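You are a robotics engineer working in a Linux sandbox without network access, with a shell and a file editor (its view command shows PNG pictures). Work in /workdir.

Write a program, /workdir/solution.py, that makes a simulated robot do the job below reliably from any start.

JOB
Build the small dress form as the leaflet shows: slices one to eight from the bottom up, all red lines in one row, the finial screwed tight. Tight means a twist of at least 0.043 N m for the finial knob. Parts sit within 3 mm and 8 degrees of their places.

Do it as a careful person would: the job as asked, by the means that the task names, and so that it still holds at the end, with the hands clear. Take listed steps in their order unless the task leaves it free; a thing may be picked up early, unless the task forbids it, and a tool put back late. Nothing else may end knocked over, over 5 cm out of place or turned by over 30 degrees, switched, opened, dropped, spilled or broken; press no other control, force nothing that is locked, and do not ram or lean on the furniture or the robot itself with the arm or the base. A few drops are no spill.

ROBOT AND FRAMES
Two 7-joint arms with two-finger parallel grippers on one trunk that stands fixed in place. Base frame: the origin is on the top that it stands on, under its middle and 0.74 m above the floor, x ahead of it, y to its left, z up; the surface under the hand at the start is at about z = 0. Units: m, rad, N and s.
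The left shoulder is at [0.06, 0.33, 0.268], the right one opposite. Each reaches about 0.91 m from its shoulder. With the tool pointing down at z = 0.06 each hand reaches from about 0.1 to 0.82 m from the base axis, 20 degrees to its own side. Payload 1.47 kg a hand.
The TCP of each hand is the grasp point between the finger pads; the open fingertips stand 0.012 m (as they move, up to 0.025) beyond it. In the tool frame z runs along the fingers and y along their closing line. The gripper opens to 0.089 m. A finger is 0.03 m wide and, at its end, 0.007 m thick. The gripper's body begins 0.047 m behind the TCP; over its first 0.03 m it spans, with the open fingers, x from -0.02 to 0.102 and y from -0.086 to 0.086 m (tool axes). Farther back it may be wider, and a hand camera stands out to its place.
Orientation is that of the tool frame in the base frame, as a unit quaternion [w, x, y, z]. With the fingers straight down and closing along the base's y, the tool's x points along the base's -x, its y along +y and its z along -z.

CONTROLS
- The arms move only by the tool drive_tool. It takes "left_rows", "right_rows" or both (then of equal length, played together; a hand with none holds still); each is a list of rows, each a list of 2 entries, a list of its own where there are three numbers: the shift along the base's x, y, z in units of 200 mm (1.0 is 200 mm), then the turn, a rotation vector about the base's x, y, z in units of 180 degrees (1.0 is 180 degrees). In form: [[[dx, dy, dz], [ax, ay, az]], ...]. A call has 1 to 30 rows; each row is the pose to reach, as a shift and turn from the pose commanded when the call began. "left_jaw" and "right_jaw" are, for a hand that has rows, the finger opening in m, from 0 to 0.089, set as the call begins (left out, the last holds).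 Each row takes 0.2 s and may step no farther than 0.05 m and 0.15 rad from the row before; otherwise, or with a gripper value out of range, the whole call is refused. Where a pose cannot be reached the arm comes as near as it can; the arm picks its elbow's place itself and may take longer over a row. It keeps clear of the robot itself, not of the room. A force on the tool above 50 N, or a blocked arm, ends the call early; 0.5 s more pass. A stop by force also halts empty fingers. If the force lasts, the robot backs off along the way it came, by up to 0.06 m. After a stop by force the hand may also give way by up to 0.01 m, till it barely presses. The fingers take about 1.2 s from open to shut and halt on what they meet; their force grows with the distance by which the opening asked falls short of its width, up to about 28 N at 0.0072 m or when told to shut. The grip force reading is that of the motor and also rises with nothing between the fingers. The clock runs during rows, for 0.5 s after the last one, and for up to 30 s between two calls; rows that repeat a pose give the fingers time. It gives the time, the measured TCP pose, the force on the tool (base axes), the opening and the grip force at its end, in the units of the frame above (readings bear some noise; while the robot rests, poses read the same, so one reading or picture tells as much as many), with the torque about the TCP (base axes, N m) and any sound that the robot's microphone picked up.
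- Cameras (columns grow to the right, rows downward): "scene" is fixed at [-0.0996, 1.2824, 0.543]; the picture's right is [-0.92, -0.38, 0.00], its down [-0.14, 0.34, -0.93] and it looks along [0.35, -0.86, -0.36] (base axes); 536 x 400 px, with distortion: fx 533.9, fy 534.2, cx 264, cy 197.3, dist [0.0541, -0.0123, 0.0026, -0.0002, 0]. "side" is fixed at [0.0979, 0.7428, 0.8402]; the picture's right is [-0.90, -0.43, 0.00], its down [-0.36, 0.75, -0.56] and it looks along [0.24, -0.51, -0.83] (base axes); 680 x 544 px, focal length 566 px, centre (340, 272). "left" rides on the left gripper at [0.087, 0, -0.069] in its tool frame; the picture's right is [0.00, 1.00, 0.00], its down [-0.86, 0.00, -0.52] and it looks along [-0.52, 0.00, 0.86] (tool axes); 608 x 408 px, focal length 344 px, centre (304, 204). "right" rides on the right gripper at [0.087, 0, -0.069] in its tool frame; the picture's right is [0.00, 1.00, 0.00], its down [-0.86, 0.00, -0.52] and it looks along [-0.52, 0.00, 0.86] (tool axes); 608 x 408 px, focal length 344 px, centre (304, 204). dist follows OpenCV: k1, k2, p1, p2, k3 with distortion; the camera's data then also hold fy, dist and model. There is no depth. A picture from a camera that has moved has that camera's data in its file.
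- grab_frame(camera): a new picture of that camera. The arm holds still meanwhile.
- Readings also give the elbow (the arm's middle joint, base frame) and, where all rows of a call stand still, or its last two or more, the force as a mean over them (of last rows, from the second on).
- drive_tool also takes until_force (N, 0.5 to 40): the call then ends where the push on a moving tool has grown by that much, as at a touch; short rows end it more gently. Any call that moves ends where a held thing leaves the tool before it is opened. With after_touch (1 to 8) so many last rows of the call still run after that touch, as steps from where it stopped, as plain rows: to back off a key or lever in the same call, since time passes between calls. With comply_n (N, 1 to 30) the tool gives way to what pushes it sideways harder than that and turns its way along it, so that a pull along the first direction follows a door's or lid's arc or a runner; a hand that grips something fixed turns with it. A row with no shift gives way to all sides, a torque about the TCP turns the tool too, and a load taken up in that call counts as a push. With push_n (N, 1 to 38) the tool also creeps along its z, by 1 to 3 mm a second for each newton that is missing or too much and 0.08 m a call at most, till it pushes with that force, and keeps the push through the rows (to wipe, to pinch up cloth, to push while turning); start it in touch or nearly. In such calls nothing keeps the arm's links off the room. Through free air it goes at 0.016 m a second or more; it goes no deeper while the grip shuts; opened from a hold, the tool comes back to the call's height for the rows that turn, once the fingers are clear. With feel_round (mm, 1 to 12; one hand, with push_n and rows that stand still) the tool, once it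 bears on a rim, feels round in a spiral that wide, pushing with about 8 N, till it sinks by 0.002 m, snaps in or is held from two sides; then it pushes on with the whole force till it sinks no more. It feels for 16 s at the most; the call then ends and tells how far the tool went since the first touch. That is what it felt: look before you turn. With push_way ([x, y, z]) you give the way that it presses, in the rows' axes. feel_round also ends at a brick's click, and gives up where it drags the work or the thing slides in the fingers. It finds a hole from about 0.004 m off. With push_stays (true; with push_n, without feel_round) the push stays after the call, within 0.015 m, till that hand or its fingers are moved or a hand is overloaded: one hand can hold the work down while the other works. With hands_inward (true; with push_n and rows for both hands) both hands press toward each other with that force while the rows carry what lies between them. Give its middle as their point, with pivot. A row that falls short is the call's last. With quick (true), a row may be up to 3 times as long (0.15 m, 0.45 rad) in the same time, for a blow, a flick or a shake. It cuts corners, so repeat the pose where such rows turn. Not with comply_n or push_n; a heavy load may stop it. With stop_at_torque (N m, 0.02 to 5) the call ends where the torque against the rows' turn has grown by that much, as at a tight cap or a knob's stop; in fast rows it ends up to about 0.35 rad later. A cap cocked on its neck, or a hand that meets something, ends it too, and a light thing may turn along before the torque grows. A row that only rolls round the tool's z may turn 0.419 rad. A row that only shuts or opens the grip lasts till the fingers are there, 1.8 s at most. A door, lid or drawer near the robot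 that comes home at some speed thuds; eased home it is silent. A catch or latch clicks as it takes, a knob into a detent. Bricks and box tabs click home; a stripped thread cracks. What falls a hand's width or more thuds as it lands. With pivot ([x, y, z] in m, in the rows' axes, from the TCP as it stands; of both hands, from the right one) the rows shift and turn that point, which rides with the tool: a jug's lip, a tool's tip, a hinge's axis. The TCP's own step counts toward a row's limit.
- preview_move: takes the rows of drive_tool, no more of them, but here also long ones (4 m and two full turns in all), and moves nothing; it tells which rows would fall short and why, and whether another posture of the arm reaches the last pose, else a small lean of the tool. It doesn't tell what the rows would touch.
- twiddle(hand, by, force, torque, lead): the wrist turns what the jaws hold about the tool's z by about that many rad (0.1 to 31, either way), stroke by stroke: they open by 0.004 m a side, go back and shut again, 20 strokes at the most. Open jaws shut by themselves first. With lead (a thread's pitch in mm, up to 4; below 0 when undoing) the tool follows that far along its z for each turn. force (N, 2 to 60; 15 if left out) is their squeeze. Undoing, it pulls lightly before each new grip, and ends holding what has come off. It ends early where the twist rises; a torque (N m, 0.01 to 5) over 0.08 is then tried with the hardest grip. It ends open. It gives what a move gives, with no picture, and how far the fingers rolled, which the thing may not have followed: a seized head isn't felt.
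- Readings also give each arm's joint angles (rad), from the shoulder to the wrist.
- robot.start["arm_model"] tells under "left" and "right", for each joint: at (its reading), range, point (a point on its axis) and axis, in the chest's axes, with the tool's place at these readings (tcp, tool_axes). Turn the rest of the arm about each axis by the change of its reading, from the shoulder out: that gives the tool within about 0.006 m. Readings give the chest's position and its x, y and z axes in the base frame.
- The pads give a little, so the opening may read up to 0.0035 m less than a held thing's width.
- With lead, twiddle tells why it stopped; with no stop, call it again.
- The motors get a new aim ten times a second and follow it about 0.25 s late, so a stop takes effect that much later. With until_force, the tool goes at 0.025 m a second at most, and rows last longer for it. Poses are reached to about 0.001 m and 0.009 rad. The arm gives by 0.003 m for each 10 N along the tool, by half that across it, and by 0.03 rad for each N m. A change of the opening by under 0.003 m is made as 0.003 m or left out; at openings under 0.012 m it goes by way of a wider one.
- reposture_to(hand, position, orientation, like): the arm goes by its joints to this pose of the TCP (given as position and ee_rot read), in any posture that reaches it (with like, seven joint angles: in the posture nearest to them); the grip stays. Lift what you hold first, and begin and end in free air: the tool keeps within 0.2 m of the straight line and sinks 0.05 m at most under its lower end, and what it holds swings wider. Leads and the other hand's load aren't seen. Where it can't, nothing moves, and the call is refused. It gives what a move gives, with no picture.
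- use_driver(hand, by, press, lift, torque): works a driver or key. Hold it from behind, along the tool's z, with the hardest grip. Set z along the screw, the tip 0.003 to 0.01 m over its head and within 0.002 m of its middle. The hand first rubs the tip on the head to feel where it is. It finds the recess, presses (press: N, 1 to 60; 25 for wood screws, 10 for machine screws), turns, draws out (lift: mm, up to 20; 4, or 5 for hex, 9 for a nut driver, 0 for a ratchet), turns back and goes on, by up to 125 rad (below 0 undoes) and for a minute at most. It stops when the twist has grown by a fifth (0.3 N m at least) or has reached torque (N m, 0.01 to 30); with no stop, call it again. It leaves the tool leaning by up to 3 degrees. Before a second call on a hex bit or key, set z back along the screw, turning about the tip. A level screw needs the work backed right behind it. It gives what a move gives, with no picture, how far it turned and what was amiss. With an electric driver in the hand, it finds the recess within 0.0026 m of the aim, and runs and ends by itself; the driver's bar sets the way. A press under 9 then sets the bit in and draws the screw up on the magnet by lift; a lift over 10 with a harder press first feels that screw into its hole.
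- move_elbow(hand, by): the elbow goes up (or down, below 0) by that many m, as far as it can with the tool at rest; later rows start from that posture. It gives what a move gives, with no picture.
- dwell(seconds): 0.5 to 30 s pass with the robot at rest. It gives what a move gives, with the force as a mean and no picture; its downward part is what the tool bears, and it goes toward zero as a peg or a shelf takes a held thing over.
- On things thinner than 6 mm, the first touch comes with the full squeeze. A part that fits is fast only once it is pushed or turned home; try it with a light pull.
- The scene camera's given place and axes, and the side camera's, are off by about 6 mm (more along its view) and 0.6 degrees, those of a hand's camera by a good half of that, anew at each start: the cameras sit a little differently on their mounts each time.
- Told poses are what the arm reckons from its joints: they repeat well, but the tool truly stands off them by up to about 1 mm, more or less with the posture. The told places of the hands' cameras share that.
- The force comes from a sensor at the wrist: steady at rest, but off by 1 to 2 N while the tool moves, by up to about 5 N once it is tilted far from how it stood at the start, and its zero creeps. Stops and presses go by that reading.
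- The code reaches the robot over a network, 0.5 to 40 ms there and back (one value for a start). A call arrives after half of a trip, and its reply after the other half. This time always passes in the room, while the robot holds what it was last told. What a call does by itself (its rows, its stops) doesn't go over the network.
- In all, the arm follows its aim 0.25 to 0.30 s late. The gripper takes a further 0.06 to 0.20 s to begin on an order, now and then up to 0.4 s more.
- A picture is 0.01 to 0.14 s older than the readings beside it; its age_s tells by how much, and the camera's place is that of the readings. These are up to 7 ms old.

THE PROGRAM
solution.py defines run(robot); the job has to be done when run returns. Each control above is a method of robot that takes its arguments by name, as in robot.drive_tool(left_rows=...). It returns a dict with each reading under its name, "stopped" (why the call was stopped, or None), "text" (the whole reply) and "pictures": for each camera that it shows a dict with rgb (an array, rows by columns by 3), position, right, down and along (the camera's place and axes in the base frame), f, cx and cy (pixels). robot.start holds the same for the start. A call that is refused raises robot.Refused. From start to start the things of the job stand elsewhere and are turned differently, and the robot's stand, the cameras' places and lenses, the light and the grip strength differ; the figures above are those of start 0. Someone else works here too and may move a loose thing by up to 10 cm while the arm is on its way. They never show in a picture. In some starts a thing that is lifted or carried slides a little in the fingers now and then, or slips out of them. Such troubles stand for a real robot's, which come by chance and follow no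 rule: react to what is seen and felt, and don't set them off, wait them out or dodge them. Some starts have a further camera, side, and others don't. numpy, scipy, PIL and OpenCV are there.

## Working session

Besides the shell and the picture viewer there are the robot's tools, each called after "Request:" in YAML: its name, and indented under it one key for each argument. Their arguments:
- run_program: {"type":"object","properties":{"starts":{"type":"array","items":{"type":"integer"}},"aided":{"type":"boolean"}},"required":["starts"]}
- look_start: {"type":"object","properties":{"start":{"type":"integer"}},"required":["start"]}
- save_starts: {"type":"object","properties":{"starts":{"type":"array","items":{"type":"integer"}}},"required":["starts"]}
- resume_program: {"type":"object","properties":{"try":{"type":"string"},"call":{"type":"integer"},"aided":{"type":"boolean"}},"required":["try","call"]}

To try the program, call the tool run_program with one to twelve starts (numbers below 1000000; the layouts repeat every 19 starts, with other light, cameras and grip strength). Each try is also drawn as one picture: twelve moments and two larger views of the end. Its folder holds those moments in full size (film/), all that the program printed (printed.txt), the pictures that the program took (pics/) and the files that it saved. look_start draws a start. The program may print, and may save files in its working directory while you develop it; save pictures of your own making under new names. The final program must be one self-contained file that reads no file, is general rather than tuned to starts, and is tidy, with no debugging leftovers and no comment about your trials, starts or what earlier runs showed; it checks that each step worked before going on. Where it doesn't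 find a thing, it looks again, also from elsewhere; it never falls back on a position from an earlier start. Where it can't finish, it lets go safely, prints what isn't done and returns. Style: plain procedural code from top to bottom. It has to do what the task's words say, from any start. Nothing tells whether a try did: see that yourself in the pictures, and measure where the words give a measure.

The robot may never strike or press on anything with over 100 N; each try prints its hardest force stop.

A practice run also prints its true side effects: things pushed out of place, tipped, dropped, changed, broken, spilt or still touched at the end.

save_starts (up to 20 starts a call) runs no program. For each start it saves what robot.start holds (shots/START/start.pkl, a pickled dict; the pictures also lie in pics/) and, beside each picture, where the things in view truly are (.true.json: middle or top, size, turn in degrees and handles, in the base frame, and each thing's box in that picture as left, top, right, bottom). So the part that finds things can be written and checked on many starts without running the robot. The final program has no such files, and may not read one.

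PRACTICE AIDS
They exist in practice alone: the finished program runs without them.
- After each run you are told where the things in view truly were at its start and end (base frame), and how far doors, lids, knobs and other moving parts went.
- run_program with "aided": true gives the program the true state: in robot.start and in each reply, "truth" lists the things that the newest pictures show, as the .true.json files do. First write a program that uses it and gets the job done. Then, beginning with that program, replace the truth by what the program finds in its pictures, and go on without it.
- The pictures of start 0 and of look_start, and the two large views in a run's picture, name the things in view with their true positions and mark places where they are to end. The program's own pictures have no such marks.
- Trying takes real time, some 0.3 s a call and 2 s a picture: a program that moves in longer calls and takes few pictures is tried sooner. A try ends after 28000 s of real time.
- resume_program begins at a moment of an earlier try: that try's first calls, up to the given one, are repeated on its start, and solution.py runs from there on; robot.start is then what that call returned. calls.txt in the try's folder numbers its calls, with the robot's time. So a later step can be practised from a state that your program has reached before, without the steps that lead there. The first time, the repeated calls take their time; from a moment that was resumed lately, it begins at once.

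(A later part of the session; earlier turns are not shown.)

Request:
run_program:
  starts: [139,140,141,142,143,144,145,146,147,148,149,150]

```text
start 139: the program ran to its end; ended at 825 s after 481 calls; force stops 0; side effects: none; picture: runs/043_start139/film.png
truly, at the start (base frame, m): dress form foot middle [0.227, 0.156, 0.015], turned 47.0 degrees; turned stem middle [0.221, -0.003, 0.024], turned -90.0 degrees; oval plate middle [0.222, 0.323, 0.016], turned -90.0 degrees; thigh slice middle [0.309, -0.003, 0.019], turned -86.0 degrees; hip slice middle [0.395, 0.447, 0.019], turned -97.0 degrees; high hip slice middle [0.392, -0.142, 0.019], turned 31.0 degrees; waist slice middle [0.306, 0.311, 0.019], turned 124.0 degrees; midriff slice middle [0.287, -0.147, 0.019], turned 63.0 degrees; bust slice middle [0.095, 0.442, 0.013], turned 151.0 degrees; chest slice middle [0.392, -0.021, 0.019], turned -76.0 degrees; shoulder slice middle [0.306, 0.447, 0.019], turned -82.0 degrees; neck block middle [0.415, 0.353, 0.018], turned 163.0 degrees; finial knob middle [0.416, -0.219, 0.011], turned 180.0 degrees; stem tray middle [0.307, -0.065, 0.005], turned -90.0 degrees; dress form leaflet middle [0.571, 0.134, 0.133], turned -87.0 degrees; slice tray middle [0.307, 0.385, 0.005], turned -90.0 degrees
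truly, at the end (base frame, m): dress form foot middle [0.227, 0.156, 0.015], turned 47.0 degrees; turned stem middle [0.227, 0.156, 0.036], turned -43.0 degrees; oval plate middle [0.226, 0.156, 0.056], turned 48.0 degrees; thigh slice middle [0.226, 0.157, 0.071], turned 48.0 degrees; hip slice middle [0.226, 0.157, 0.089], turned 48.0 degrees; high hip slice middle [0.226, 0.157, 0.107], turned 48.0 degrees; waist slice middle [0.227, 0.156, 0.124], turned 48.0 degrees; midriff slice middle [0.229, 0.155, 0.142], turned 48.0 degrees; bust slice middle [0.229, 0.153, 0.16], turned 48.0 degrees; chest slice middle [0.229, 0.153, 0.178], turned 48.0 degrees; shoulder slice middle [0.227, 0.156, 0.196], turned 46.0 degrees; neck block middle [0.226, 0.156, 0.213], turned 48.0 degrees; finial knob middle [0.226, 0.156, 0.228], turned -161.0 degrees; yellow t-shirt middle [0.291, 0.707, 0.032], its own corners (two of the hem, then the upper outer ends) [[0.287, 0.786, 0.001], [0.295, 0.714, 0.001], [0.193, 0.658, 0.001], [0.368, 0.762, 0.001]], the middle of its top edge [0.268, 0.623, 0.005], 20% lying open; slice tray middle [0.307, 0.385, 0.005], turned -90.0 degrees; stem tray middle [0.307, -0.065, 0.005], turned -90.0 degrees
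#146 t187 press_home right slice 1 -> False
#215 t279 press_home right slice 3 -> False
#225 t305 press_home right slice 3 -> False
#277 t367 press_home right slice 5 -> False
The dress form is built and its finial is tight. t825 calls 481 cpu 31 lower 27 left tool 1 travel fails 0 leant 0 staged 2

start 140: the program ran to its end; ended at 736 s after 421 calls; force stops 0; side effects: none; picture: runs/043_start140/film.png
truly, at the start (base frame, m): dress form foot middle [0.214, 0.01, 0.015], turned 139.0 degrees; turned stem middle [0.083, -0.145, 0.018], turned 108.0 degrees; oval plate middle [0.172, 0.173, 0.016], turned -90.0 degrees; thigh slice middle [0.263, -0.159, 0.019], turned -82.0 degrees; hip slice middle [0.345, 0.297, 0.019], turned -97.0 degrees; high hip slice middle [0.172, -0.288, 0.019], turned 80.0 degrees; waist slice middle [0.256, 0.173, 0.019], turned -93.0 degrees; midriff slice middle [0.338, -0.372, 0.013], turned 153.0 degrees; bust slice middle [0.059, 0.212, 0.013], turned -79.0 degrees; chest slice middle [0.334, -0.13, 0.019], turned 93.0 degrees; shoulder slice middle [0.215, 0.295, 0.019], turned -99.0 degrees; neck block middle [0.322, 0.149, 0.018], turned 180.0 degrees; finial knob middle [0.182, -0.213, 0.017], turned -71.0 degrees; dress form leaflet middle [0.52, 0.003, 0.133], turned -90.0 degrees; slice tray middle [0.257, 0.235, 0.005], turned -90.0 degrees; stem tray middle [0.265, -0.221, 0.005], turned -86.0 degrees
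truly, at the end (base frame, m): dress form foot middle [0.214, 0.01, 0.015], turned 139.0 degrees; turned stem middle [0.214, 0.01, 0.036], turned 139.0 degrees; oval plate middle [0.214, 0.009, 0.056], turned 139.0 degrees; thigh slice middle [0.213, 0.009, 0.071], turned 139.0 degrees; hip slice middle [0.213, 0.009, 0.089], turned 139.0 degrees; high hip slice middle [0.214, 0.009, 0.107], turned 139.0 degrees; waist slice middle [0.215, 0.011, 0.124], turned 140.0 degrees; midriff slice middle [0.217, 0.013, 0.142], turned 140.0 degrees; bust slice middle [0.219, 0.015, 0.16], turned 140.0 degrees; chest slice middle [0.219, 0.014, 0.178], turned 138.0 degrees; shoulder slice middle [0.216, 0.011, 0.196], turned 137.0 degrees; neck block middle [0.216, 0.011, 0.213], turned 137.0 degrees; finial knob middle [0.216, 0.011, 0.228], turned -79.0 degrees; yellow t-shirt middle [0.241, 0.557, 0.032], its own corners (two of the hem, then the upper outer ends) [[0.237, 0.636, 0.001], [0.245, 0.564, 0.001], [0.143, 0.508, 0.001], [0.318, 0.612, 0.001]], the middle of its top edge [0.218, 0.473, 0.005], 20% lying open; stem tray middle [0.265, -0.221, 0.005], turned -86.0 degrees; slice tray middle [0.257, 0.235, 0.005], turned -90.0 degrees
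#114 t143 grasp right slice 1 -> None
#308 t392 press_home right slice 7 -> False
The dress form is built and its finial is tight. t736 calls 421 cpu 28 lower 15 left tool 0 travel fails 0 leant 0 staged 2

start 141: the program ran to its end; ended at 659 s after 371 calls; force stops 0; side effects: none; picture: runs/043_start141/film.png
truly, at the start (base frame, m): dress form foot middle [0.364, -0.036, 0.015], turned -110.0 degrees; turned stem middle [0.16, -0.137, 0.018], turned -117.0 degrees; oval plate middle [0.271, 0.122, 0.016], turned -88.0 degrees; thigh slice middle [0.359, -0.203, 0.019], turned -86.0 degrees; hip slice middle [0.439, 0.253, 0.019], turned -95.0 degrees; high hip slice middle [0.444, -0.327, 0.019], turned -81.0 degrees; waist slice middle [0.356, 0.126, 0.019], turned -91.0 degrees; midriff slice middle [0.354, -0.327, 0.019], turned -84.0 degrees; bust slice middle [0.26, 0.247, 0.019], turned -97.0 degrees; chest slice middle [0.457, -0.182, 0.019], turned 95.0 degrees; shoulder slice middle [0.35, 0.25, 0.019], turned -80.0 degrees; neck block middle [0.466, 0.156, 0.018], turned 28.0 degrees; finial knob middle [0.462, -0.41, 0.011], turned 10.0 degrees; dress form leaflet middle [0.63, -0.044, 0.133], turned -89.0 degrees; slice tray middle [0.354, 0.188, 0.005], turned -88.0 degrees; stem tray middle [0.357, -0.265, 0.005], turned -90.0 degrees
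truly, at the end (base frame, m): dress form foot middle [0.364, -0.036, 0.015], turned -110.0 degrees; turned stem middle [0.364, -0.036, 0.036], turned 160.0 degrees; oval plate middle [0.365, -0.036, 0.056], turned -110.0 degrees; thigh slice middle [0.366, -0.036, 0.071], turned -110.0 degrees; hip slice middle [0.366, -0.036, 0.089], turned -110.0 degrees; high hip slice middle [0.365, -0.036, 0.107], turned -110.0 degrees; waist slice middle [0.364, -0.036, 0.124], turned -110.0 degrees; midriff slice middle [0.362, -0.036, 0.142], turned -110.0 degrees; bust slice middle [0.36, -0.035, 0.16], turned -109.0 degrees; chest slice middle [0.36, -0.035, 0.178], turned -109.0 degrees; shoulder slice middle [0.364, -0.036, 0.196], turned -111.0 degrees; neck block middle [0.364, -0.036, 0.213], turned -19.0 degrees; finial knob middle [0.364, -0.036, 0.228], turned 116.0 degrees; yellow t-shirt middle [0.341, 0.507, 0.032], its own corners (two of the hem, then the upper outer ends) [[0.337, 0.586, 0.001], [0.345, 0.514, 0.001], [0.243, 0.458, 0.001], [0.418, 0.562, 0.001]], the middle of its top edge [0.318, 0.423, 0.005], 20% lying open; slice tray middle [0.354, 0.188, 0.005], turned -88.0 degrees; stem tray middle [0.357, -0.265, 0.005], turned -90.0 degrees
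The dress form is built and its finial is tight. t659 calls 371 cpu 18 lower 12 left tool 0 travel fails 0 leant 0 staged 0

start 142: the program ran to its end; ended at 871 s after 508 calls; force stops 0; side effects: none; picture: runs/043_start142/film.png
truly, at the start (base frame, m): dress form foot middle [0.276, 0.216, 0.015], turned -70.0 degrees; turned stem middle [0.023, 0.085, 0.018], turned 32.0 degrees; oval plate middle [0.172, 0.373, 0.016], turned -90.0 degrees; thigh slice middle [0.272, 0.037, 0.019], turned -87.0 degrees; hip slice middle [0.346, 0.455, 0.019], turned 88.0 degrees; high hip slice middle [0.355, -0.089, 0.019], turned -82.0 degrees; waist slice middle [0.256, 0.373, 0.019], turned -93.0 degrees; midriff slice middle [0.248, -0.053, 0.019], turned 4.0 degrees; bust slice middle [0.053, 0.489, 0.013], turned -168.0 degrees; chest slice middle [0.352, 0.035, 0.019], turned -89.0 degrees; shoulder slice middle [0.217, 0.497, 0.019], turned 119.0 degrees; neck block middle [0.314, 0.373, 0.018], turned -3.0 degrees; finial knob middle [0.283, -0.137, 0.017], turned 131.0 degrees; yellow t-shirt middle [0.241, 0.757, 0.032], its own corners (two of the hem, then the upper outer ends) [[0.236, 0.836, 0.001], [0.245, 0.764, 0.001], [0.143, 0.708, 0.001], [0.318, 0.812, 0.001]], the middle of its top edge [0.218, 0.673, 0.005], 20% lying open; dress form leaflet middle [0.521, 0.21, 0.133], turned -90.0 degrees; stem tray middle [0.269, -0.025, 0.005], turned -91.0 degrees
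truly, at the end (base frame, m): dress form foot middle [0.276, 0.216, 0.015], turned -70.0 degrees; turned stem middle [0.276, 0.216, 0.036], turned 21.0 degrees; oval plate middle [0.277, 0.217, 0.056], turned -68.0 degrees; thigh slice middle [0.279, 0.217, 0.071], turned -68.0 degrees; hip slice middle [0.279, 0.217, 0.089], turned -68.0 degrees; high hip slice middle [0.279, 0.217, 0.107], turned -68.0 degrees; waist slice middle [0.277, 0.216, 0.124], turned -68.0 degrees; midriff slice middle [0.275, 0.215, 0.142], turned -68.0 degrees; bust slice middle [0.274, 0.215, 0.16], turned -68.0 degrees; chest slice middle [0.274, 0.215, 0.178], turned -69.0 degrees; shoulder slice middle [0.277, 0.216, 0.196], turned -70.0 degrees; neck block middle [0.278, 0.217, 0.213], turned -69.0 degrees; finial knob middle [0.278, 0.217, 0.228], turned -150.0 degrees; yellow t-shirt middle [0.241, 0.757, 0.032], its own corners (two of the hem, then the upper outer ends) [[0.236, 0.836, 0.001], [0.245, 0.764, 0.001], [0.143, 0.708, 0.001], [0.318, 0.812, 0.001]], the middle of its top edge [0.218, 0.673, 0.005], 20% lying open; slice tray middle [0.257, 0.435, 0.005], turned -90.0 degrees; stem tray middle [0.269, -0.025, 0.005], turned -91.0 degrees
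#470 t798 screw_down left -> False
The dress form is built and its finial is tight. t871 calls 508 cpu 28 lower 22 left tool 0 travel fails 0 leant 0 staged 4

start 143: the program ran to its end; ended at 773 s after 465 calls; force stops 0; side effects: none; picture: runs/043_start143/film.png
truly, at the start (base frame, m): dress form foot middle [0.388, 0.009, 0.015], turned -155.0 degrees; turned stem middle [0.142, -0.106, 0.018], turned -132.0 degrees; oval plate middle [0.272, 0.173, 0.016], turned -90.0 degrees; thigh slice middle [0.359, -0.153, 0.019], turned -86.0 degrees; hip slice middle [0.445, 0.297, 0.019], turned -97.0 degrees; high hip slice middle [0.444, -0.277, 0.019], turned -81.0 degrees; waist slice middle [0.356, 0.173, 0.019], turned -93.0 degrees; midriff slice middle [0.267, -0.267, 0.019], turned -15.0 degrees; bust slice middle [0.12, 0.216, 0.013], turned -103.0 degrees; chest slice middle [0.438, -0.153, 0.019], turned -88.0 degrees; shoulder slice middle [0.306, 0.279, 0.019], turned -148.0 degrees; neck block middle [0.41, 0.165, 0.018], turned 20.0 degrees; finial knob middle [0.233, -0.367, 0.011], turned 163.0 degrees; stem tray middle [0.357, -0.215, 0.005], turned -90.0 degrees; dress form leaflet middle [0.618, 0.026, 0.133], turned -86.0 degrees; slice tray middle [0.357, 0.235, 0.005], turned -90.0 degrees
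truly, at the end (base frame, m): dress form foot middle [0.388, 0.009, 0.015], turned -155.0 degrees; turned stem middle [0.388, 0.008, 0.036], turned -154.0 degrees; oval plate middle [0.388, 0.008, 0.056], turned -154.0 degrees; thigh slice middle [0.389, 0.007, 0.071], turned -154.0 degrees; hip slice middle [0.389, 0.007, 0.089], turned -154.0 degrees; high hip slice middle [0.389, 0.008, 0.107], turned -153.0 degrees; waist slice middle [0.389, 0.01, 0.124], turned -154.0 degrees; midriff slice middle [0.388, 0.012, 0.142], turned -153.0 degrees; bust slice middle [0.387, 0.013, 0.16], turned -152.0 degrees; chest slice middle [0.388, 0.013, 0.178], turned -153.0 degrees; shoulder slice middle [0.389, 0.009, 0.196], turned -155.0 degrees; neck block middle [0.39, 0.008, 0.213], turned -64.0 degrees; finial knob middle [0.39, 0.008, 0.228], turned -139.0 degrees; yellow t-shirt middle [0.341, 0.557, 0.032], its own corners (two of the hem, then the upper outer ends) [[0.337, 0.636, 0.001], [0.345, 0.564, 0.001], [0.243, 0.508, 0.001], [0.418, 0.612, 0.001]], the middle of its top edge [0.318, 0.473, 0.005], 20% lying open; stem tray middle [0.357, -0.215, 0.005], turned -90.0 degrees; slice tray middle [0.357, 0.235, 0.005], turned -90.0 degrees
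#238 t294 grasp left slice 6 -> None
The dress form is built and its finial is tight. t773 calls 465 cpu 36 lower 25 left tool 0 travel fails 0 leant 0 staged 2

start 144: the program ran to its end; ended at 765 s after 475 calls; force stops 0; side effects: none; picture: runs/043_start144/film.png
truly, at the start (base frame, m): dress form foot middle [0.33, 0.102, 0.015], turned -100.0 degrees; turned stem middle [0.255, -0.055, 0.024], turned -90.0 degrees; oval plate middle [0.272, 0.273, 0.016], turned -90.0 degrees; thigh slice middle [0.34, -0.082, 0.019], turned -104.0 degrees; hip slice middle [0.445, 0.397, 0.019], turned -97.0 degrees; high hip slice middle [0.429, -0.179, 0.019], turned -81.0 degrees; waist slice middle [0.356, 0.273, 0.019], turned -93.0 degrees; midriff slice middle [0.338, -0.179, 0.019], turned -84.0 degrees; bust slice middle [0.183, 0.389, 0.013], turned -20.0 degrees; chest slice middle [0.423, -0.055, 0.019], turned -88.0 degrees; shoulder slice middle [0.356, 0.397, 0.019], turned -82.0 degrees; neck block middle [0.43, 0.279, 0.018], turned 66.0 degrees; finial knob middle [0.23, -0.165, 0.017], turned -117.0 degrees; stem tray middle [0.341, -0.117, 0.005], turned -90.0 degrees; dress form leaflet middle [0.618, 0.129, 0.133], turned -92.0 degrees; slice tray middle [0.357, 0.335, 0.005], turned -90.0 degrees
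truly, at the end (base frame, m): dress form foot middle [0.331, 0.102, 0.015], turned -100.0 degrees; turned stem middle [0.331, 0.102, 0.036], turned -100.0 degrees; oval plate middle [0.332, 0.102, 0.056], turned -100.0 degrees; thigh slice middle [0.333, 0.101, 0.071], turned -100.0 degrees; hip slice middle [0.334, 0.101, 0.089], turned -100.0 degrees; high hip slice middle [0.333, 0.1, 0.107], turned -100.0 degrees; waist slice middle [0.332, 0.101, 0.124], turned -100.0 degrees; midriff slice middle [0.33, 0.101, 0.142], turned -100.0 degrees; bust slice middle [0.328, 0.102, 0.16], turned -99.0 degrees; chest slice middle [0.328, 0.102, 0.178], turned -99.0 degrees; shoulder slice middle [0.332, 0.101, 0.196], turned -101.0 degrees; neck block middle [0.333, 0.101, 0.213], turned -11.0 degrees; finial knob middle [0.333, 0.101, 0.228], turned -67.0 degrees; yellow t-shirt middle [0.341, 0.657, 0.032], its own corners (two of the hem, then the upper outer ends) [[0.337, 0.736, 0.001], [0.345, 0.664, 0.001], [0.243, 0.608, 0.001], [0.418, 0.712, 0.001]], the middle of its top edge [0.318, 0.573, 0.005], 20% lying open; slice tray middle [0.357, 0.335, 0.005], turned -90.0 degrees; stem tray middle [0.341, -0.117, 0.005], turned -90.0 degrees
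#114 t141 press_home left plate -> False
#178 t216 grasp right slice 3 -> None
#226 t275 press_home left slice 4 -> False
#342 t419 press_home left slice 8 -> False
The dress form is built and its finial is tight. t765 calls 475 cpu 30 lower 30 left tool 0 travel fails 0 leant 0 staged 1

start 145: the program ran to its end; ended at 704 s after 395 calls; force stops 0; side effects: none; picture: runs/043_start145/film.png
truly, at the start (base frame, m): dress form foot middle [0.351, 0.104, 0.015], turned -163.0 degrees; turned stem middle [0.138, -0.04, 0.018], turned -145.0 degrees; oval plate middle [0.272, 0.273, 0.016], turned -90.0 degrees; thigh slice middle [0.282, -0.101, 0.019], turned -74.0 degrees; hip slice middle [0.445, 0.397, 0.019], turned -97.0 degrees; high hip slice middle [0.444, -0.177, 0.019], turned -81.0 degrees; waist slice middle [0.361, 0.249, 0.019], turned -25.0 degrees; midriff slice middle [0.354, -0.209, 0.019], turned -152.0 degrees; bust slice middle [0.266, 0.398, 0.019], turned -99.0 degrees; chest slice middle [0.438, -0.053, 0.019], turned -88.0 degrees; shoulder slice middle [0.356, 0.397, 0.019], turned -82.0 degrees; neck block middle [0.442, 0.307, 0.018], turned -44.0 degrees; finial knob middle [0.436, -0.264, 0.011], turned 54.0 degrees; dress form leaflet middle [0.616, 0.085, 0.133], turned -87.0 degrees; stem tray middle [0.357, -0.115, 0.005], turned -90.0 degrees; slice tray middle [0.357, 0.335, 0.005], turned -90.0 degrees
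truly, at the end (base frame, m): dress form foot middle [0.351, 0.104, 0.015], turned -163.0 degrees; turned stem middle [0.351, 0.104, 0.036], turned -163.0 degrees; oval plate middle [0.351, 0.103, 0.056], turned -162.0 degrees; thigh slice middle [0.352, 0.102, 0.071], turned -162.0 degrees; hip slice middle [0.352, 0.101, 0.089], turned -162.0 degrees; high hip slice middle [0.352, 0.102, 0.107], turned -162.0 degrees; waist slice middle [0.351, 0.103, 0.124], turned -162.0 degrees; midriff slice middle [0.35, 0.106, 0.142], turned -162.0 degrees; bust slice middle [0.349, 0.107, 0.16], turned -160.0 degrees; chest slice middle [0.349, 0.107, 0.178], turned -162.0 degrees; shoulder slice middle [0.35, 0.103, 0.196], turned -164.0 degrees; neck block middle [0.351, 0.102, 0.213], turned -73.0 degrees; finial knob middle [0.351, 0.102, 0.228], turned 71.0 degrees; yellow t-shirt middle [0.341, 0.657, 0.032], its own corners (two of the hem, then the upper outer ends) [[0.337, 0.736, 0.001], [0.345, 0.664, 0.001], [0.243, 0.608, 0.001], [0.418, 0.712, 0.001]], the middle of its top edge [0.318, 0.573, 0.005], 20% lying open; slice tray middle [0.357, 0.335, 0.005], turned -90.0 degrees; stem tray middle [0.357, -0.115, 0.005], turned -90.0 degrees
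The dress form is built and its finial is tight. t704 calls 395 cpu 20 lower 15 left tool 0 travel fails 0 leant 0 staged 0

start 146: the program ran to its end; ended at 699 s after 390 calls; force stops 0; side effects: none; picture: runs/043_start146/film.png
truly, at the start (base frame, m): dress form foot middle [0.351, 0.014, 0.015], turned -15.0 degrees; turned stem middle [0.145, -0.104, 0.018], turned 161.0 degrees; oval plate middle [0.266, 0.173, 0.016], turned -88.0 degrees; thigh slice middle [0.376, -0.184, 0.019], turned -91.0 degrees; hip slice middle [0.436, 0.301, 0.019], turned -95.0 degrees; high hip slice middle [0.449, -0.283, 0.019], turned 161.0 degrees; waist slice middle [0.37, 0.166, 0.019], turned 170.0 degrees; midriff slice middle [0.343, -0.279, 0.019], turned 115.0 degrees; bust slice middle [0.184, 0.286, 0.013], turned 74.0 degrees; chest slice middle [0.455, -0.192, 0.019], turned -93.0 degrees; shoulder slice middle [0.347, 0.299, 0.019], turned -80.0 degrees; neck block middle [0.437, 0.178, 0.018], turned -89.0 degrees; finial knob middle [0.278, -0.232, 0.017], turned 123.0 degrees; stem tray middle [0.368, -0.246, 0.005], turned -95.0 degrees; slice tray middle [0.35, 0.237, 0.005], turned -89.0 degrees; dress form leaflet middle [0.626, 0.009, 0.133], turned -90.0 degrees
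truly, at the end (base frame, m): dress form foot middle [0.351, 0.014, 0.015], turned -15.0 degrees; turned stem middle [0.351, 0.014, 0.036], turned 165.0 degrees; oval plate middle [0.351, 0.015, 0.056], turned -15.0 degrees; thigh slice middle [0.352, 0.016, 0.071], turned -14.0 degrees; hip slice middle [0.352, 0.016, 0.089], turned -15.0 degrees; high hip slice middle [0.352, 0.016, 0.107], turned -15.0 degrees; waist slice middle [0.352, 0.014, 0.124], turned -15.0 degrees; midriff slice middle [0.351, 0.012, 0.142], turned -14.0 degrees; bust slice middle [0.35, 0.01, 0.16], turned -14.0 degrees; chest slice middle [0.35, 0.01, 0.178], turned -14.0 degrees; shoulder slice middle [0.351, 0.013, 0.196], turned -16.0 degrees; neck block middle [0.351, 0.014, 0.213], turned -104.0 degrees; finial knob middle [0.351, 0.014, 0.228], turned 107.0 degrees; yellow t-shirt middle [0.341, 0.557, 0.032], its own corners (two of the hem, then the upper outer ends) [[0.337, 0.636, 0.001], [0.345, 0.564, 0.001], [0.243, 0.508, 0.001], [0.418, 0.612, 0.001]], the middle of its top edge [0.318, 0.473, 0.005], 20% lying open; stem tray middle [0.368, -0.246, 0.005], turned -95.0 degrees; slice tray middle [0.35, 0.237, 0.005], turned -89.0 degrees
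The dress form is built and its finial is tight. t699 calls 390 cpu 21 lower 13 left tool 0 travel fails 0 leant 0 staged 1

start 147: the program ran to its end; ended at 879 s after 525 calls; force stops 0; side effects: none; picture: runs/043_start147/film.png
truly, at the start (base frame, m): dress form foot middle [0.254, 0.015, 0.015], turned 24.0 degrees; turned stem middle [0.054, -0.158, 0.018], turned -131.0 degrees; oval plate middle [0.172, 0.173, 0.016], turned -90.0 degrees; thigh slice middle [0.277, -0.164, 0.019], turned -89.0 degrees; hip slice middle [0.345, 0.297, 0.019], turned -97.0 degrees; high hip slice middle [0.357, -0.292, 0.019], turned -84.0 degrees; waist slice middle [0.242, 0.148, 0.019], turned -90.0 degrees; midriff slice middle [0.267, -0.288, 0.019], turned -87.0 degrees; bust slice middle [0.068, 0.197, 0.013], turned 18.0 degrees; chest slice middle [0.357, -0.168, 0.019], turned -91.0 degrees; shoulder slice middle [0.2, 0.29, 0.019], turned -142.0 degrees; neck block middle [0.315, 0.182, 0.018], turned 114.0 degrees; finial knob middle [0.168, -0.203, 0.017], turned -51.0 degrees; dress form leaflet middle [0.529, -0.001, 0.133], turned -89.0 degrees; stem tray middle [0.273, -0.226, 0.005], turned -93.0 degrees; slice tray middle [0.257, 0.235, 0.005], turned -90.0 degrees
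truly, at the end (base frame, m): dress form foot middle [0.327, -0.012, 0.015], turned 26.0 degrees; turned stem middle [0.327, -0.012, 0.036], turned -153.0 degrees; oval plate middle [0.327, -0.011, 0.056], turned 27.0 degrees; thigh slice middle [0.327, -0.011, 0.071], turned 27.0 degrees; hip slice middle [0.327, -0.011, 0.089], turned 27.0 degrees; high hip slice middle [0.328, -0.011, 0.107], turned 27.0 degrees; waist slice middle [0.328, -0.013, 0.124], turned 27.0 degrees; midriff slice middle [0.329, -0.016, 0.142], turned 28.0 degrees; bust slice middle [0.33, -0.017, 0.16], turned 29.0 degrees; chest slice middle [0.329, -0.017, 0.178], turned 28.0 degrees; shoulder slice middle [0.327, -0.014, 0.196], turned 26.0 degrees; neck block middle [0.327, -0.013, 0.213], turned 27.0 degrees; finial knob middle [0.327, -0.013, 0.228], turned -20.0 degrees; yellow t-shirt middle [0.241, 0.557, 0.032], its own corners (two of the hem, then the upper outer ends) [[0.237, 0.636, 0.001], [0.245, 0.564, 0.001], [0.143, 0.508, 0.001], [0.318, 0.612, 0.001]], the middle of its top edge [0.218, 0.473, 0.005], 20% lying open; stem tray middle [0.273, -0.226, 0.005], turned -93.0 degrees; slice tray middle [0.257, 0.235, 0.005], turned -90.0 degrees
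#25 t34 calibrate left -> False
#166 t220 press_home right slice 1 -> False
#218 t284 press_home right slice 3 -> False
#311 t414 press_home left slice 6 -> False
The dress form is built and its finial is tight. t879 calls 525 cpu 25 lower 31 left tool 0 travel fails 0 leant 0 staged 4

start 148: the program ran to its end; ended at 727 s after 428 calls; force stops 0; side effects: none; picture: runs/043_start148/film.png
truly, at the start (base frame, m): dress form foot middle [0.345, 0.114, 0.015], turned 8.0 degrees; turned stem middle [0.271, -0.053, 0.024], turned -90.0 degrees; oval plate middle [0.272, 0.273, 0.016], turned -90.0 degrees; thigh slice middle [0.359, -0.053, 0.019], turned -86.0 degrees; hip slice middle [0.445, 0.397, 0.019], turned -97.0 degrees; high hip slice middle [0.338, -0.145, 0.019], turned -15.0 degrees; waist slice middle [0.353, 0.248, 0.019], turned 176.0 degrees; midriff slice middle [0.248, -0.268, 0.013], turned 174.0 degrees; bust slice middle [0.285, 0.428, 0.019], turned 178.0 degrees; chest slice middle [0.458, -0.141, 0.019], turned 96.0 degrees; shoulder slice middle [0.144, 0.44, 0.013], turned -126.0 degrees; neck block middle [0.414, 0.282, 0.018], turned 89.0 degrees; finial knob middle [0.314, -0.269, 0.011], turned -121.0 degrees; stem tray middle [0.357, -0.115, 0.005], turned -90.0 degrees; dress form leaflet middle [0.625, 0.07, 0.133], turned -89.0 degrees; slice tray middle [0.357, 0.335, 0.005], turned -90.0 degrees
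truly, at the end (base frame, m): dress form foot middle [0.345, 0.114, 0.015], turned 8.0 degrees; turned stem middle [0.345, 0.114, 0.036], turned -82.0 degrees; oval plate middle [0.345, 0.115, 0.056], turned 8.0 degrees; thigh slice middle [0.345, 0.116, 0.071], turned 8.0 degrees; hip slice middle [0.345, 0.116, 0.089], turned 8.0 degrees; high hip slice middle [0.345, 0.116, 0.107], turned 7.0 degrees; waist slice middle [0.345, 0.113, 0.124], turned 8.0 degrees; midriff slice middle [0.345, 0.111, 0.142], turned 9.0 degrees; bust slice middle [0.345, 0.109, 0.16], turned 9.0 degrees; chest slice middle [0.345, 0.109, 0.178], turned 8.0 degrees; shoulder slice middle [0.344, 0.113, 0.196], turned 6.0 degrees; neck block middle [0.344, 0.113, 0.213], turned 7.0 degrees; finial knob middle [0.344, 0.113, 0.228], turned -143.0 degrees; yellow t-shirt middle [0.341, 0.657, 0.032], its own corners (two of the hem, then the upper outer ends) [[0.337, 0.736, 0.001], [0.345, 0.664, 0.001], [0.243, 0.608, 0.001], [0.418, 0.712, 0.001]], the middle of its top edge [0.318, 0.573, 0.005], 20% lying open; stem tray middle [0.357, -0.115, 0.005], turned -90.0 degrees; slice tray middle [0.357, 0.335, 0.005], turned -90.0 degrees
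The dress form is built and its finial is tight. t727 calls 428 cpu 21 lower 20 left tool 0 travel fails 0 leant 0 staged 2

start 149: the program ran to its end; ended at 783 s after 454 calls; force stops 0; side effects: none; picture: runs/043_start149/film.png
truly, at the start (base frame, m): dress form foot middle [0.316, 0.217, 0.015], turned -69.0 degrees; turned stem middle [0.127, 0.042, 0.018], turned 119.0 degrees; oval plate middle [0.272, 0.373, 0.016], turned -90.0 degrees; thigh slice middle [0.359, 0.047, 0.019], turned -86.0 degrees; hip slice middle [0.445, 0.497, 0.019], turned -97.0 degrees; high hip slice middle [0.265, -0.068, 0.019], turned -40.0 degrees; waist slice middle [0.356, 0.373, 0.019], turned -93.0 degrees; midriff slice middle [0.354, -0.077, 0.019], turned -84.0 degrees; bust slice middle [0.146, 0.455, 0.013], turned 78.0 degrees; chest slice middle [0.45, -0.012, 0.019], turned 119.0 degrees; shoulder slice middle [0.356, 0.497, 0.019], turned -82.0 degrees; neck block middle [0.443, 0.373, 0.018], turned -90.0 degrees; finial knob middle [0.326, -0.159, 0.011], turned -170.0 degrees; dress form leaflet middle [0.617, 0.224, 0.133], turned -91.0 degrees; slice tray middle [0.357, 0.435, 0.005], turned -90.0 degrees; stem tray middle [0.357, -0.015, 0.005], turned -90.0 degrees
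truly, at the end (base frame, m): dress form foot middle [0.317, 0.217, 0.015], turned -69.0 degrees; turned stem middle [0.317, 0.217, 0.036], turned 111.0 degrees; oval plate middle [0.318, 0.217, 0.056], turned -69.0 degrees; thigh slice middle [0.319, 0.217, 0.071], turned -69.0 degrees; hip slice middle [0.319, 0.218, 0.089], turned -69.0 degrees; high hip slice middle [0.319, 0.217, 0.107], turned -69.0 degrees; waist slice middle [0.318, 0.217, 0.124], turned -69.0 degrees; midriff slice middle [0.315, 0.216, 0.142], turned -69.0 degrees; bust slice middle [0.314, 0.216, 0.16], turned -69.0 degrees; chest slice middle [0.314, 0.216, 0.178], turned -69.0 degrees; shoulder slice middle [0.317, 0.218, 0.196], turned -70.0 degrees; neck block middle [0.318, 0.218, 0.213], turned -159.0 degrees; finial knob middle [0.318, 0.218, 0.228], turned -176.0 degrees; yellow t-shirt middle [0.341, 0.757, 0.032], its own corners (two of the hem, then the upper outer ends) [[0.337, 0.836, 0.001], [0.345, 0.764, 0.001], [0.243, 0.708, 0.001], [0.418, 0.812, 0.001]], the middle of its top edge [0.318, 0.673, 0.005], 20% lying open; slice tray middle [0.357, 0.435, 0.005], turned -90.0 degrees; stem tray middle [0.357, -0.015, 0.005], turned -90.0 degrees
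#219 t272 press_home left slice 4 -> False
#387 t478 grasp right finial -> None
The dress form is built and its finial is tight. t783 calls 454 cpu 37 lower 20 left tool 0 travel fails 0 leant 0 staged 1

start 150: the program ran to its end; ended at 788 s after 459 calls; force stops 0; side effects: none; picture: runs/043_start150/film.png
truly, at the start (base frame, m): dress form foot middle [0.333, 0.169, 0.015], turned 106.0 degrees; turned stem middle [0.201, -0.003, 0.024], turned -89.0 degrees; oval plate middle [0.222, 0.323, 0.016], turned -90.0 degrees; thigh slice middle [0.284, -0.01, 0.019], turned 2.0 degrees; hip slice middle [0.395, 0.447, 0.019], turned -97.0 degrees; high hip slice middle [0.339, -0.15, 0.019], turned 104.0 degrees; waist slice middle [0.31, 0.295, 0.019], turned -108.0 degrees; midriff slice middle [0.208, -0.149, 0.019], turned 59.0 degrees; bust slice middle [0.106, 0.464, 0.013], turned -31.0 degrees; chest slice middle [0.368, -0.002, 0.019], turned -87.0 degrees; shoulder slice middle [0.307, 0.463, 0.019], turned -87.0 degrees; neck block middle [0.399, 0.341, 0.018], turned 7.0 degrees; finial knob middle [0.2, -0.066, 0.017], turned 149.0 degrees; stem tray middle [0.288, -0.065, 0.005], turned -89.0 degrees; slice tray middle [0.307, 0.385, 0.005], turned -90.0 degrees; dress form leaflet middle [0.566, 0.169, 0.133], turned -90.0 degrees
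truly, at the end (base frame, m): dress form foot middle [0.334, 0.169, 0.015], turned 106.0 degrees; turned stem middle [0.334, 0.168, 0.036], turned -73.0 degrees; oval plate middle [0.333, 0.168, 0.056], turned 107.0 degrees; thigh slice middle [0.332, 0.168, 0.071], turned 107.0 degrees; hip slice middle [0.332, 0.168, 0.089], turned 107.0 degrees; high hip slice middle [0.332, 0.168, 0.107], turned 107.0 degrees; waist slice middle [0.334, 0.169, 0.124], turned 107.0 degrees; midriff slice middle [0.336, 0.169, 0.142], turned 107.0 degrees; bust slice middle [0.338, 0.17, 0.16], turned 107.0 degrees; chest slice middle [0.338, 0.17, 0.178], turned 107.0 degrees; shoulder slice middle [0.334, 0.169, 0.196], turned 107.0 degrees; neck block middle [0.333, 0.169, 0.213], turned -70.0 degrees; finial knob middle [0.333, 0.169, 0.228], turned -159.0 degrees; yellow t-shirt middle [0.291, 0.707, 0.032], its own corners (two of the hem, then the upper outer ends) [[0.287, 0.786, 0.001], [0.295, 0.714, 0.001], [0.193, 0.658, 0.001], [0.368, 0.762, 0.001]], the middle of its top edge [0.268, 0.623, 0.005], 20% lying open; stem tray middle [0.288, -0.065, 0.005], turned -90.0 degrees; slice tray middle [0.307, 0.385, 0.005], turned -90.0 degrees
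#236 t292 press_home right slice 5 -> False
The dress form is built and its finial is tight. t788 calls 459 cpu 22 lower 30 left tool 0 travel fails 0 leant 0 staged 2
```

```bash
cd /workdir && ls runs/043_start140 && for s in 140 142 143 144; do echo == $s; tail -12 runs/043_start$s/full.txt | cut -c1-170; done; echo; grep -n "screw_down\|steady\|tighten" runs/043_start142/full.txt; sed -n '455,475p' runs/043_start142/calls.txt | cut -c1-220
```

```text
calls.txt
film
film.png
full.txt
log.pkl
pics
printed.txt
solution.py
st_finial.pkl
st_neckblock.pkl
st_plate.pkl
st_slice1.pkl
st_slice2.pkl
st_slice3.pkl
st_slice4.pkl
st_slice5.pkl
st_slice6.pkl
st_slice7.pkl
st_slice8.pkl
st_stem.pkl
== 140
   ! 417 t731 reposture_to head pan, tilt: [0.04, 1.178]
#417 t731 travel right -> True
#417 t731 park right -> True
   ! 418 t733 drive_tool head pan, tilt: [0.04, 1.178]
   ! 419 t734 drive_tool head pan, tilt: [0.04, 1.178]
#420 t734 measure_torso left -> [0.216 0.011 -0.001 y139 t0]
#420 t734 tighten  -> True
   ! 421 t736 reposture_to head pan, tilt: [0.04, 1.178]
#421 t736 travel left -> True
#421 t736 park left -> True
#421 t736 park right -> True
The dress form is built and its finial is tight.
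== 142
   measure slice 8 [ 0.3 -0.7 -0.6 -0.   0.   0.3] edge 0.57 truth 
   measure finial [ 0.6 -0.4 -1.2 -0.  -0.  -0. ] edge 0.70 truth 
   measure slice 8 [ 1.5 -0.4 -1.  -0.   0.   0.5] edge 0.57 truth 
#502 t862 screw_down right -> True
#504 t866 travel right -> True
#504 t866 park right -> True
#507 t869 measure_torso left -> [0.278 0.216 -0.000 y-70 t0]
#507 t869 tighten  -> True
#508 t871 travel left -> True
#508 t871 park left -> True
#508 t871 park right -> True
The dress form is built and its finial is tight.
== 143
   measure slice 8 [ 0.7 -0.6  0.2  0.   0.  -1.1] edge 0.50 truth 
   measure finial [-0.  -0.6 -1.6 -0.   0.  -0. ] edge 0.66 truth 
   measure slice 8 [ 0.2 -0.   1.2  0.   0.  -0.6] edge 0.50 truth 
#459 t764 screw_down left -> True
#461 t768 travel left -> True
#461 t768 park left -> True
#464 t771 measure_torso right -> [0.389 0.010 -0.000 y-154 t0]
#464 t771 tighten  -> True
#464 t771 park left -> True
#465 t773 travel right -> True
#465 t773 park right -> True
The dress form is built and its finial is tight.
== 144
   ! 465 t751 twiddle fingers rolled: 0.75|strokes: 2|stopped: the twist at the wrist rose to the torque asked for
   measure finial [-0.1 -0.8 -1.2  0.  -0.   0. ] edge 0.67 truth 
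   measure slice 8 [ 0.6  0.8 -0.6  0.  -0.  -1.3] edge 0.63 truth 
#470 t757 screw_down right -> True
#471 t760 travel right -> True
#471 t760 park right -> True
#474 t763 measure_torso left -> [0.333 0.101 -0.000 y-100 t0]
#474 t763 tighten  -> True
#475 t765 travel left -> True
#475 t765 park left -> True
#475 t765 park right -> True
The dress form is built and its finial is tight.

429:#439 t567 plan_steadying  -> (right,[0.006 -0.005 0.166 y180 t90],0.0547,.)
432:#444 t578 steady right -> True
451:#470 t798 screw_down left -> False
461:#482 t822 plan_steadying  -> (left,[-0.006 -0.005 0.166 y-0 t90],0.0547,.)
464:#487 t833 steady left -> True
474:#502 t862 screw_down right -> True
478:#507 t869 tighten  -> True
455 697.9 s twiddle
456 703.0 s drive_tool
457 739.1 s twiddle
458 744.1 s drive_tool
459 764.0 s twiddle
460 769.3 s drive_tool
461 790.8 s twiddle
462 792.2 s drive_tool
463 793.0 s drive_tool
464 793.9 s drive_tool
465 795.6 s drive_tool
466 795.7 s grab_frame
467 797.1 s drive_tool
468 797.1 s grab_frame
469 797.9 s drive_tool
470 798.0 s grab_frame
471 800.8 s reposture_to
472 802.5 s reposture_to
473 803.9 s drive_tool
474 805.7 s drive_tool
475 808.1 s reposture_to
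```

```bash
cd /workdir && cat src/z_dbg.py; cat dev.py; cat show.py; cat pm.py
```

```text
import pickle, time
LOG=[]
STD=('time','left_','right_','chest','left joints','right joints')
LONG=dict(zip(ORDER,['dress form foot','turned stem','oval plate','thigh slice','hip slice','high hip slice','waist slice','midriff slice','bust slice','chest slice','shoulder slice','neck block','finial knob']))
np.set_printoptions(suppress=True,linewidth=200)
def call(job, control, **arguments):
    try:
        reply = getattr(job["robot"], control)(**arguments)
    except job["robot"].Refused as e:
        print('   ! refused',control,str(e)[:300]); raise
    job["now"].update(reply)
    job['n']=job.get('n',0)+1
    ex=[l for l in reply['text'].split('\n') if not l.startswith(STD) and l!='taken' and (reply['stopped'] or not l.startswith('stops so far'))]
    if (ex or reply['stopped']) and not (control=='preview_move' and 'short' not in reply['text']): print('   !',job['n'],'t%.0f'%job['now']['time'],control,'|'.join(ex)[:360].replace('; the commanded pose now lies on the row\'s line, as far along as the tool got',''))
    if control=='grab_frame':
        c=arguments['camera']; p=reply['pictures'][c]
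        if c in HANDS: job.setdefault('lag',[]).append(dif(tool_pose(job,c),told_camera(p)@inverse(job['told mount'][c])))
        LOG.append({'n':job['n'],'tag':job.get('tag',''),'cam':c,'pic':p,'mount':job['mount'].get(c),'told':job['told mount'].get(c),'read':{k:v for k,v in job['now'].items() if k not in('pictures','arm_model','text')}})
    return reply
def status(job,h,tag=''):
    r=job['now']; T=tool_pose(job,h)
    print(tag,h,'#%d t%.1f'%(job.get('n',0),r['time']),(T[:3,3]*1000).round(1),'yaw %.1f'%np.degrees(yaw_of(T)),'F',r[h+'_wrist_force'],'M',r[h+'_moment'],'w',r[h+'_grip_width'],r[h+'_gripper_force'])
def savelog():
    for l in LOG:
        if not isinstance(l['pic']['rgb'],bytes): l['pic']={**l['pic'],'rgb':cv2.imencode('.png',l['pic']['rgb'])[1].tobytes()}
    pickle.dump(LOG,open('log.pkl','wb'))
def dif(A,B):
    E=inverse(A)@B; return np.r_[E[:3,3]*1000,np.degrees(rotvec(E))].round(1)
def true_pose(t,name):
    b=MODELS[name]['body']; return upright(t['centre'][0],t['centre'][1],t['foot_top_z'][0],np.radians(t['yaw']))@shift(0,-(b[:,1].max()+b[:,1].min())/2,0)
def truth_now(job,name):
    for t in job['now'].get('truth',[]):
        if t['name']==LONG[name]: return true_pose(t,name)
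def note(*fits):
    LOG[-1].setdefault('fits',[]).extend(fits)
def aided_job(robot):
    T={t['name']:t for t in robot.start['truth']}; fc=T['dress form foot']['centre']
    job={'robot':robot,'arm':{h:build_arm(robot.start,h) for h in HANDS},'now':dict(robot.start),'form':true_pose(T['dress form foot'],'foot'),'top':'foot',
         'parts':{n:true_pose(T[LONG[n]],n) for n in ORDER[1:] if LONG[n] in T},'trays':[upright(*t['centre'][:2],0,np.radians(t['yaw'])) for n,t in T.items() if 'tray' in n],
         'room':{'leaflet':T['dress form leaflet']['centre'][0]-0.105,'middle':fc[1]}}
    job['told mount']={h:inverse(tool_pose(job,h))@told_camera(robot.start['pictures'][h]) for h in HANDS}; job['mount']=dict(job['told mount'])
    return job
import pickle,glob,os,sys,time,json
from mos import mos
from rect import proj
for _f in sorted(glob.glob('/workdir/src/[a-y]_*.py')): exec(compile(open(_f).read(),_f,'exec'))
def load(run):
    L=pickle.load(open(glob.glob(f'/workdir/runs/{run}*/log.pkl')[0],'rb'))
    for l in L:
        if isinstance(l['pic']['rgb'],bytes): l['pic']['rgb']=cv2.imdecode(np.frombuffer(l['pic']['rgb'],np.uint8),1)
    return L
def start_of(s): return pickle.load(open(f'/workdir/shots/{s%19}/start.pkl','rb'))
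TRUTH=pickle.load(open('/workdir/truth0.pkl','rb'))
def crop(l,c,half,size=300):
    uv,z=proj(l['pic'],np.array(c,float)); r=half*l['pic']['f']/z
    M=np.array([[2*r/size,0,uv[0]-r],[0,2*r/size,uv[1]-r]])
    return cv2.warpAffine(l['pic']['rgb'],M,(size,size),flags=cv2.INTER_CUBIC|cv2.WARP_INVERSE_MAP)[::-1,::-1]

MOUNT = shift(0.0868, 0, -0.0694) @ turn(0, -0.5425, 0) @ turn(0, 0, np.pi / 2)
NAME=dict(zip(ORDER,['dress form foot','turned stem','oval plate','thigh slice','hip slice','high hip slice','waist slice','midriff slice','bust slice','chest slice','shoulder slice','neck block','finial knob']))
SHORT={v:k for k,v in NAME.items()}
def true_pose(t,name):
    b=MODELS[name]['body']; return upright(t['centre'][0],t['centre'][1],t['foot_top_z'][0],np.radians(t['yaw']))@shift(0,-(b[:,1].max()+b[:,1].min())/2,0)
def views_of(L,pred=lambda l:True):
    out=[]
    for l in L:
        if l['cam'] in HANDS and pred(l):
            v=make_view(l['pic'],told_camera(l['pic'])@inverse(l.get('told',MOUNT)),l.get('mount',MOUNT),l['read'][l['cam']+'_grip_width']); v['tag']=l['tag']; v['l']=l; v['hand']=l['cam']; out.append(v)
    return out
def draw(v,lines,size=400,half=None):
    if isinstance(lines,dict): lines=[lines]
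    pl=np.vstack([l['places'] for l in lines])
    if len(pl)==0: return cv2.resize(v['rgb'].astype(np.uint8),(size,size))[::-1,::-1]
    c=(pl.min(0)+pl.max(0))/2; r=half or (np.ptp(pl,axis=0).max()*0.6+4); k=size/(2*r)
    im=cv2.warpAffine(v['rgb'],np.array([[1/k,0,c[0]-r],[0,1/k,c[1]-r]]),(size,size),flags=cv2.INTER_CUBIC|cv2.WARP_INVERSE_MAP).clip(0,255).astype(np.uint8)
    for j,line in enumerate(lines):
      for i,p in enumerate(line['places']):
        q=((p-c+r)*k*16).astype(int); cv2.circle(im,tuple(q),16,(0,255,255) if line['red'][i] else [(0,255,0),(255,0,255),(0,0,255)][j%3],-1,cv2.LINE_AA,4)
    return im[::-1,::-1]
def dif(A,B):
    E=inverse(A)@B; return np.r_[E[:3,3]*1000,np.degrees(rotvec(E))].round(1)
from dev import *
run=sys.argv[1]; L=load(run); V=views_of(L)
sel=[int(a) for a in sys.argv[2:]]
if len(sel)==2 and sel[0]<sel[1]: V=[v for v in V if sel[0]<=v['l']['n']<=sel[1]]
elif sel: V=[v for v in V if v['l']['n'] in sel]
ims=[]
for v in V:
    im=cv2.resize(v['rgb'].astype(np.uint8),None,fx=1,fy=1)
    for j,(n,T) in enumerate(v['l'].get('fits',[])):
        line=outline(v,MODELS[n],T,5)
        for p in line['places']: cv2.circle(im,tuple((p*16).astype(int)),12,[(0,255,0),(255,0,255),(0,0,255)][j%3],-1,cv2.LINE_AA,4)
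    im=im[::-1,::-1].copy(); cv2.putText(im,f"{v['l']['n']} {v['hand']} {v['tag']}",(5,18),0,0.6,(0,0,255),2); ims.append(im)
mos(ims,3,'v/a.png')
import sys,glob,os,cv2,numpy as np
run=sys.argv[1]; a,b=int(sys.argv[2]),int(sys.argv[3]); cols=int(sys.argv[4]) if len(sys.argv)>4 else 4
sc=float(sys.argv[5]) if len(sys.argv)>5 else 0.66
fs=sorted(f for f in glob.glob(run+'/pics/*.png') if not os.path.basename(f).startswith('000'))
ims=[]
for k,f in enumerate(fs,1):
    if a<=k<=b:
        im=cv2.imread(f)[::-1,::-1].copy(); im=cv2.resize(im,None,fx=sc,fy=sc,interpolation=cv2.INTER_AREA)
        cv2.putText(im,f"{k} {os.path.basename(f)}",(5,18),0,0.5,(255,0,0),2); ims.append(im)
while len(ims)%cols: ims.append(ims[0]*0)
cv2.imwrite('v/a.png',np.vstack([np.hstack(ims[i:i+cols]) for i in range(0,len(ims),cols)]))
```

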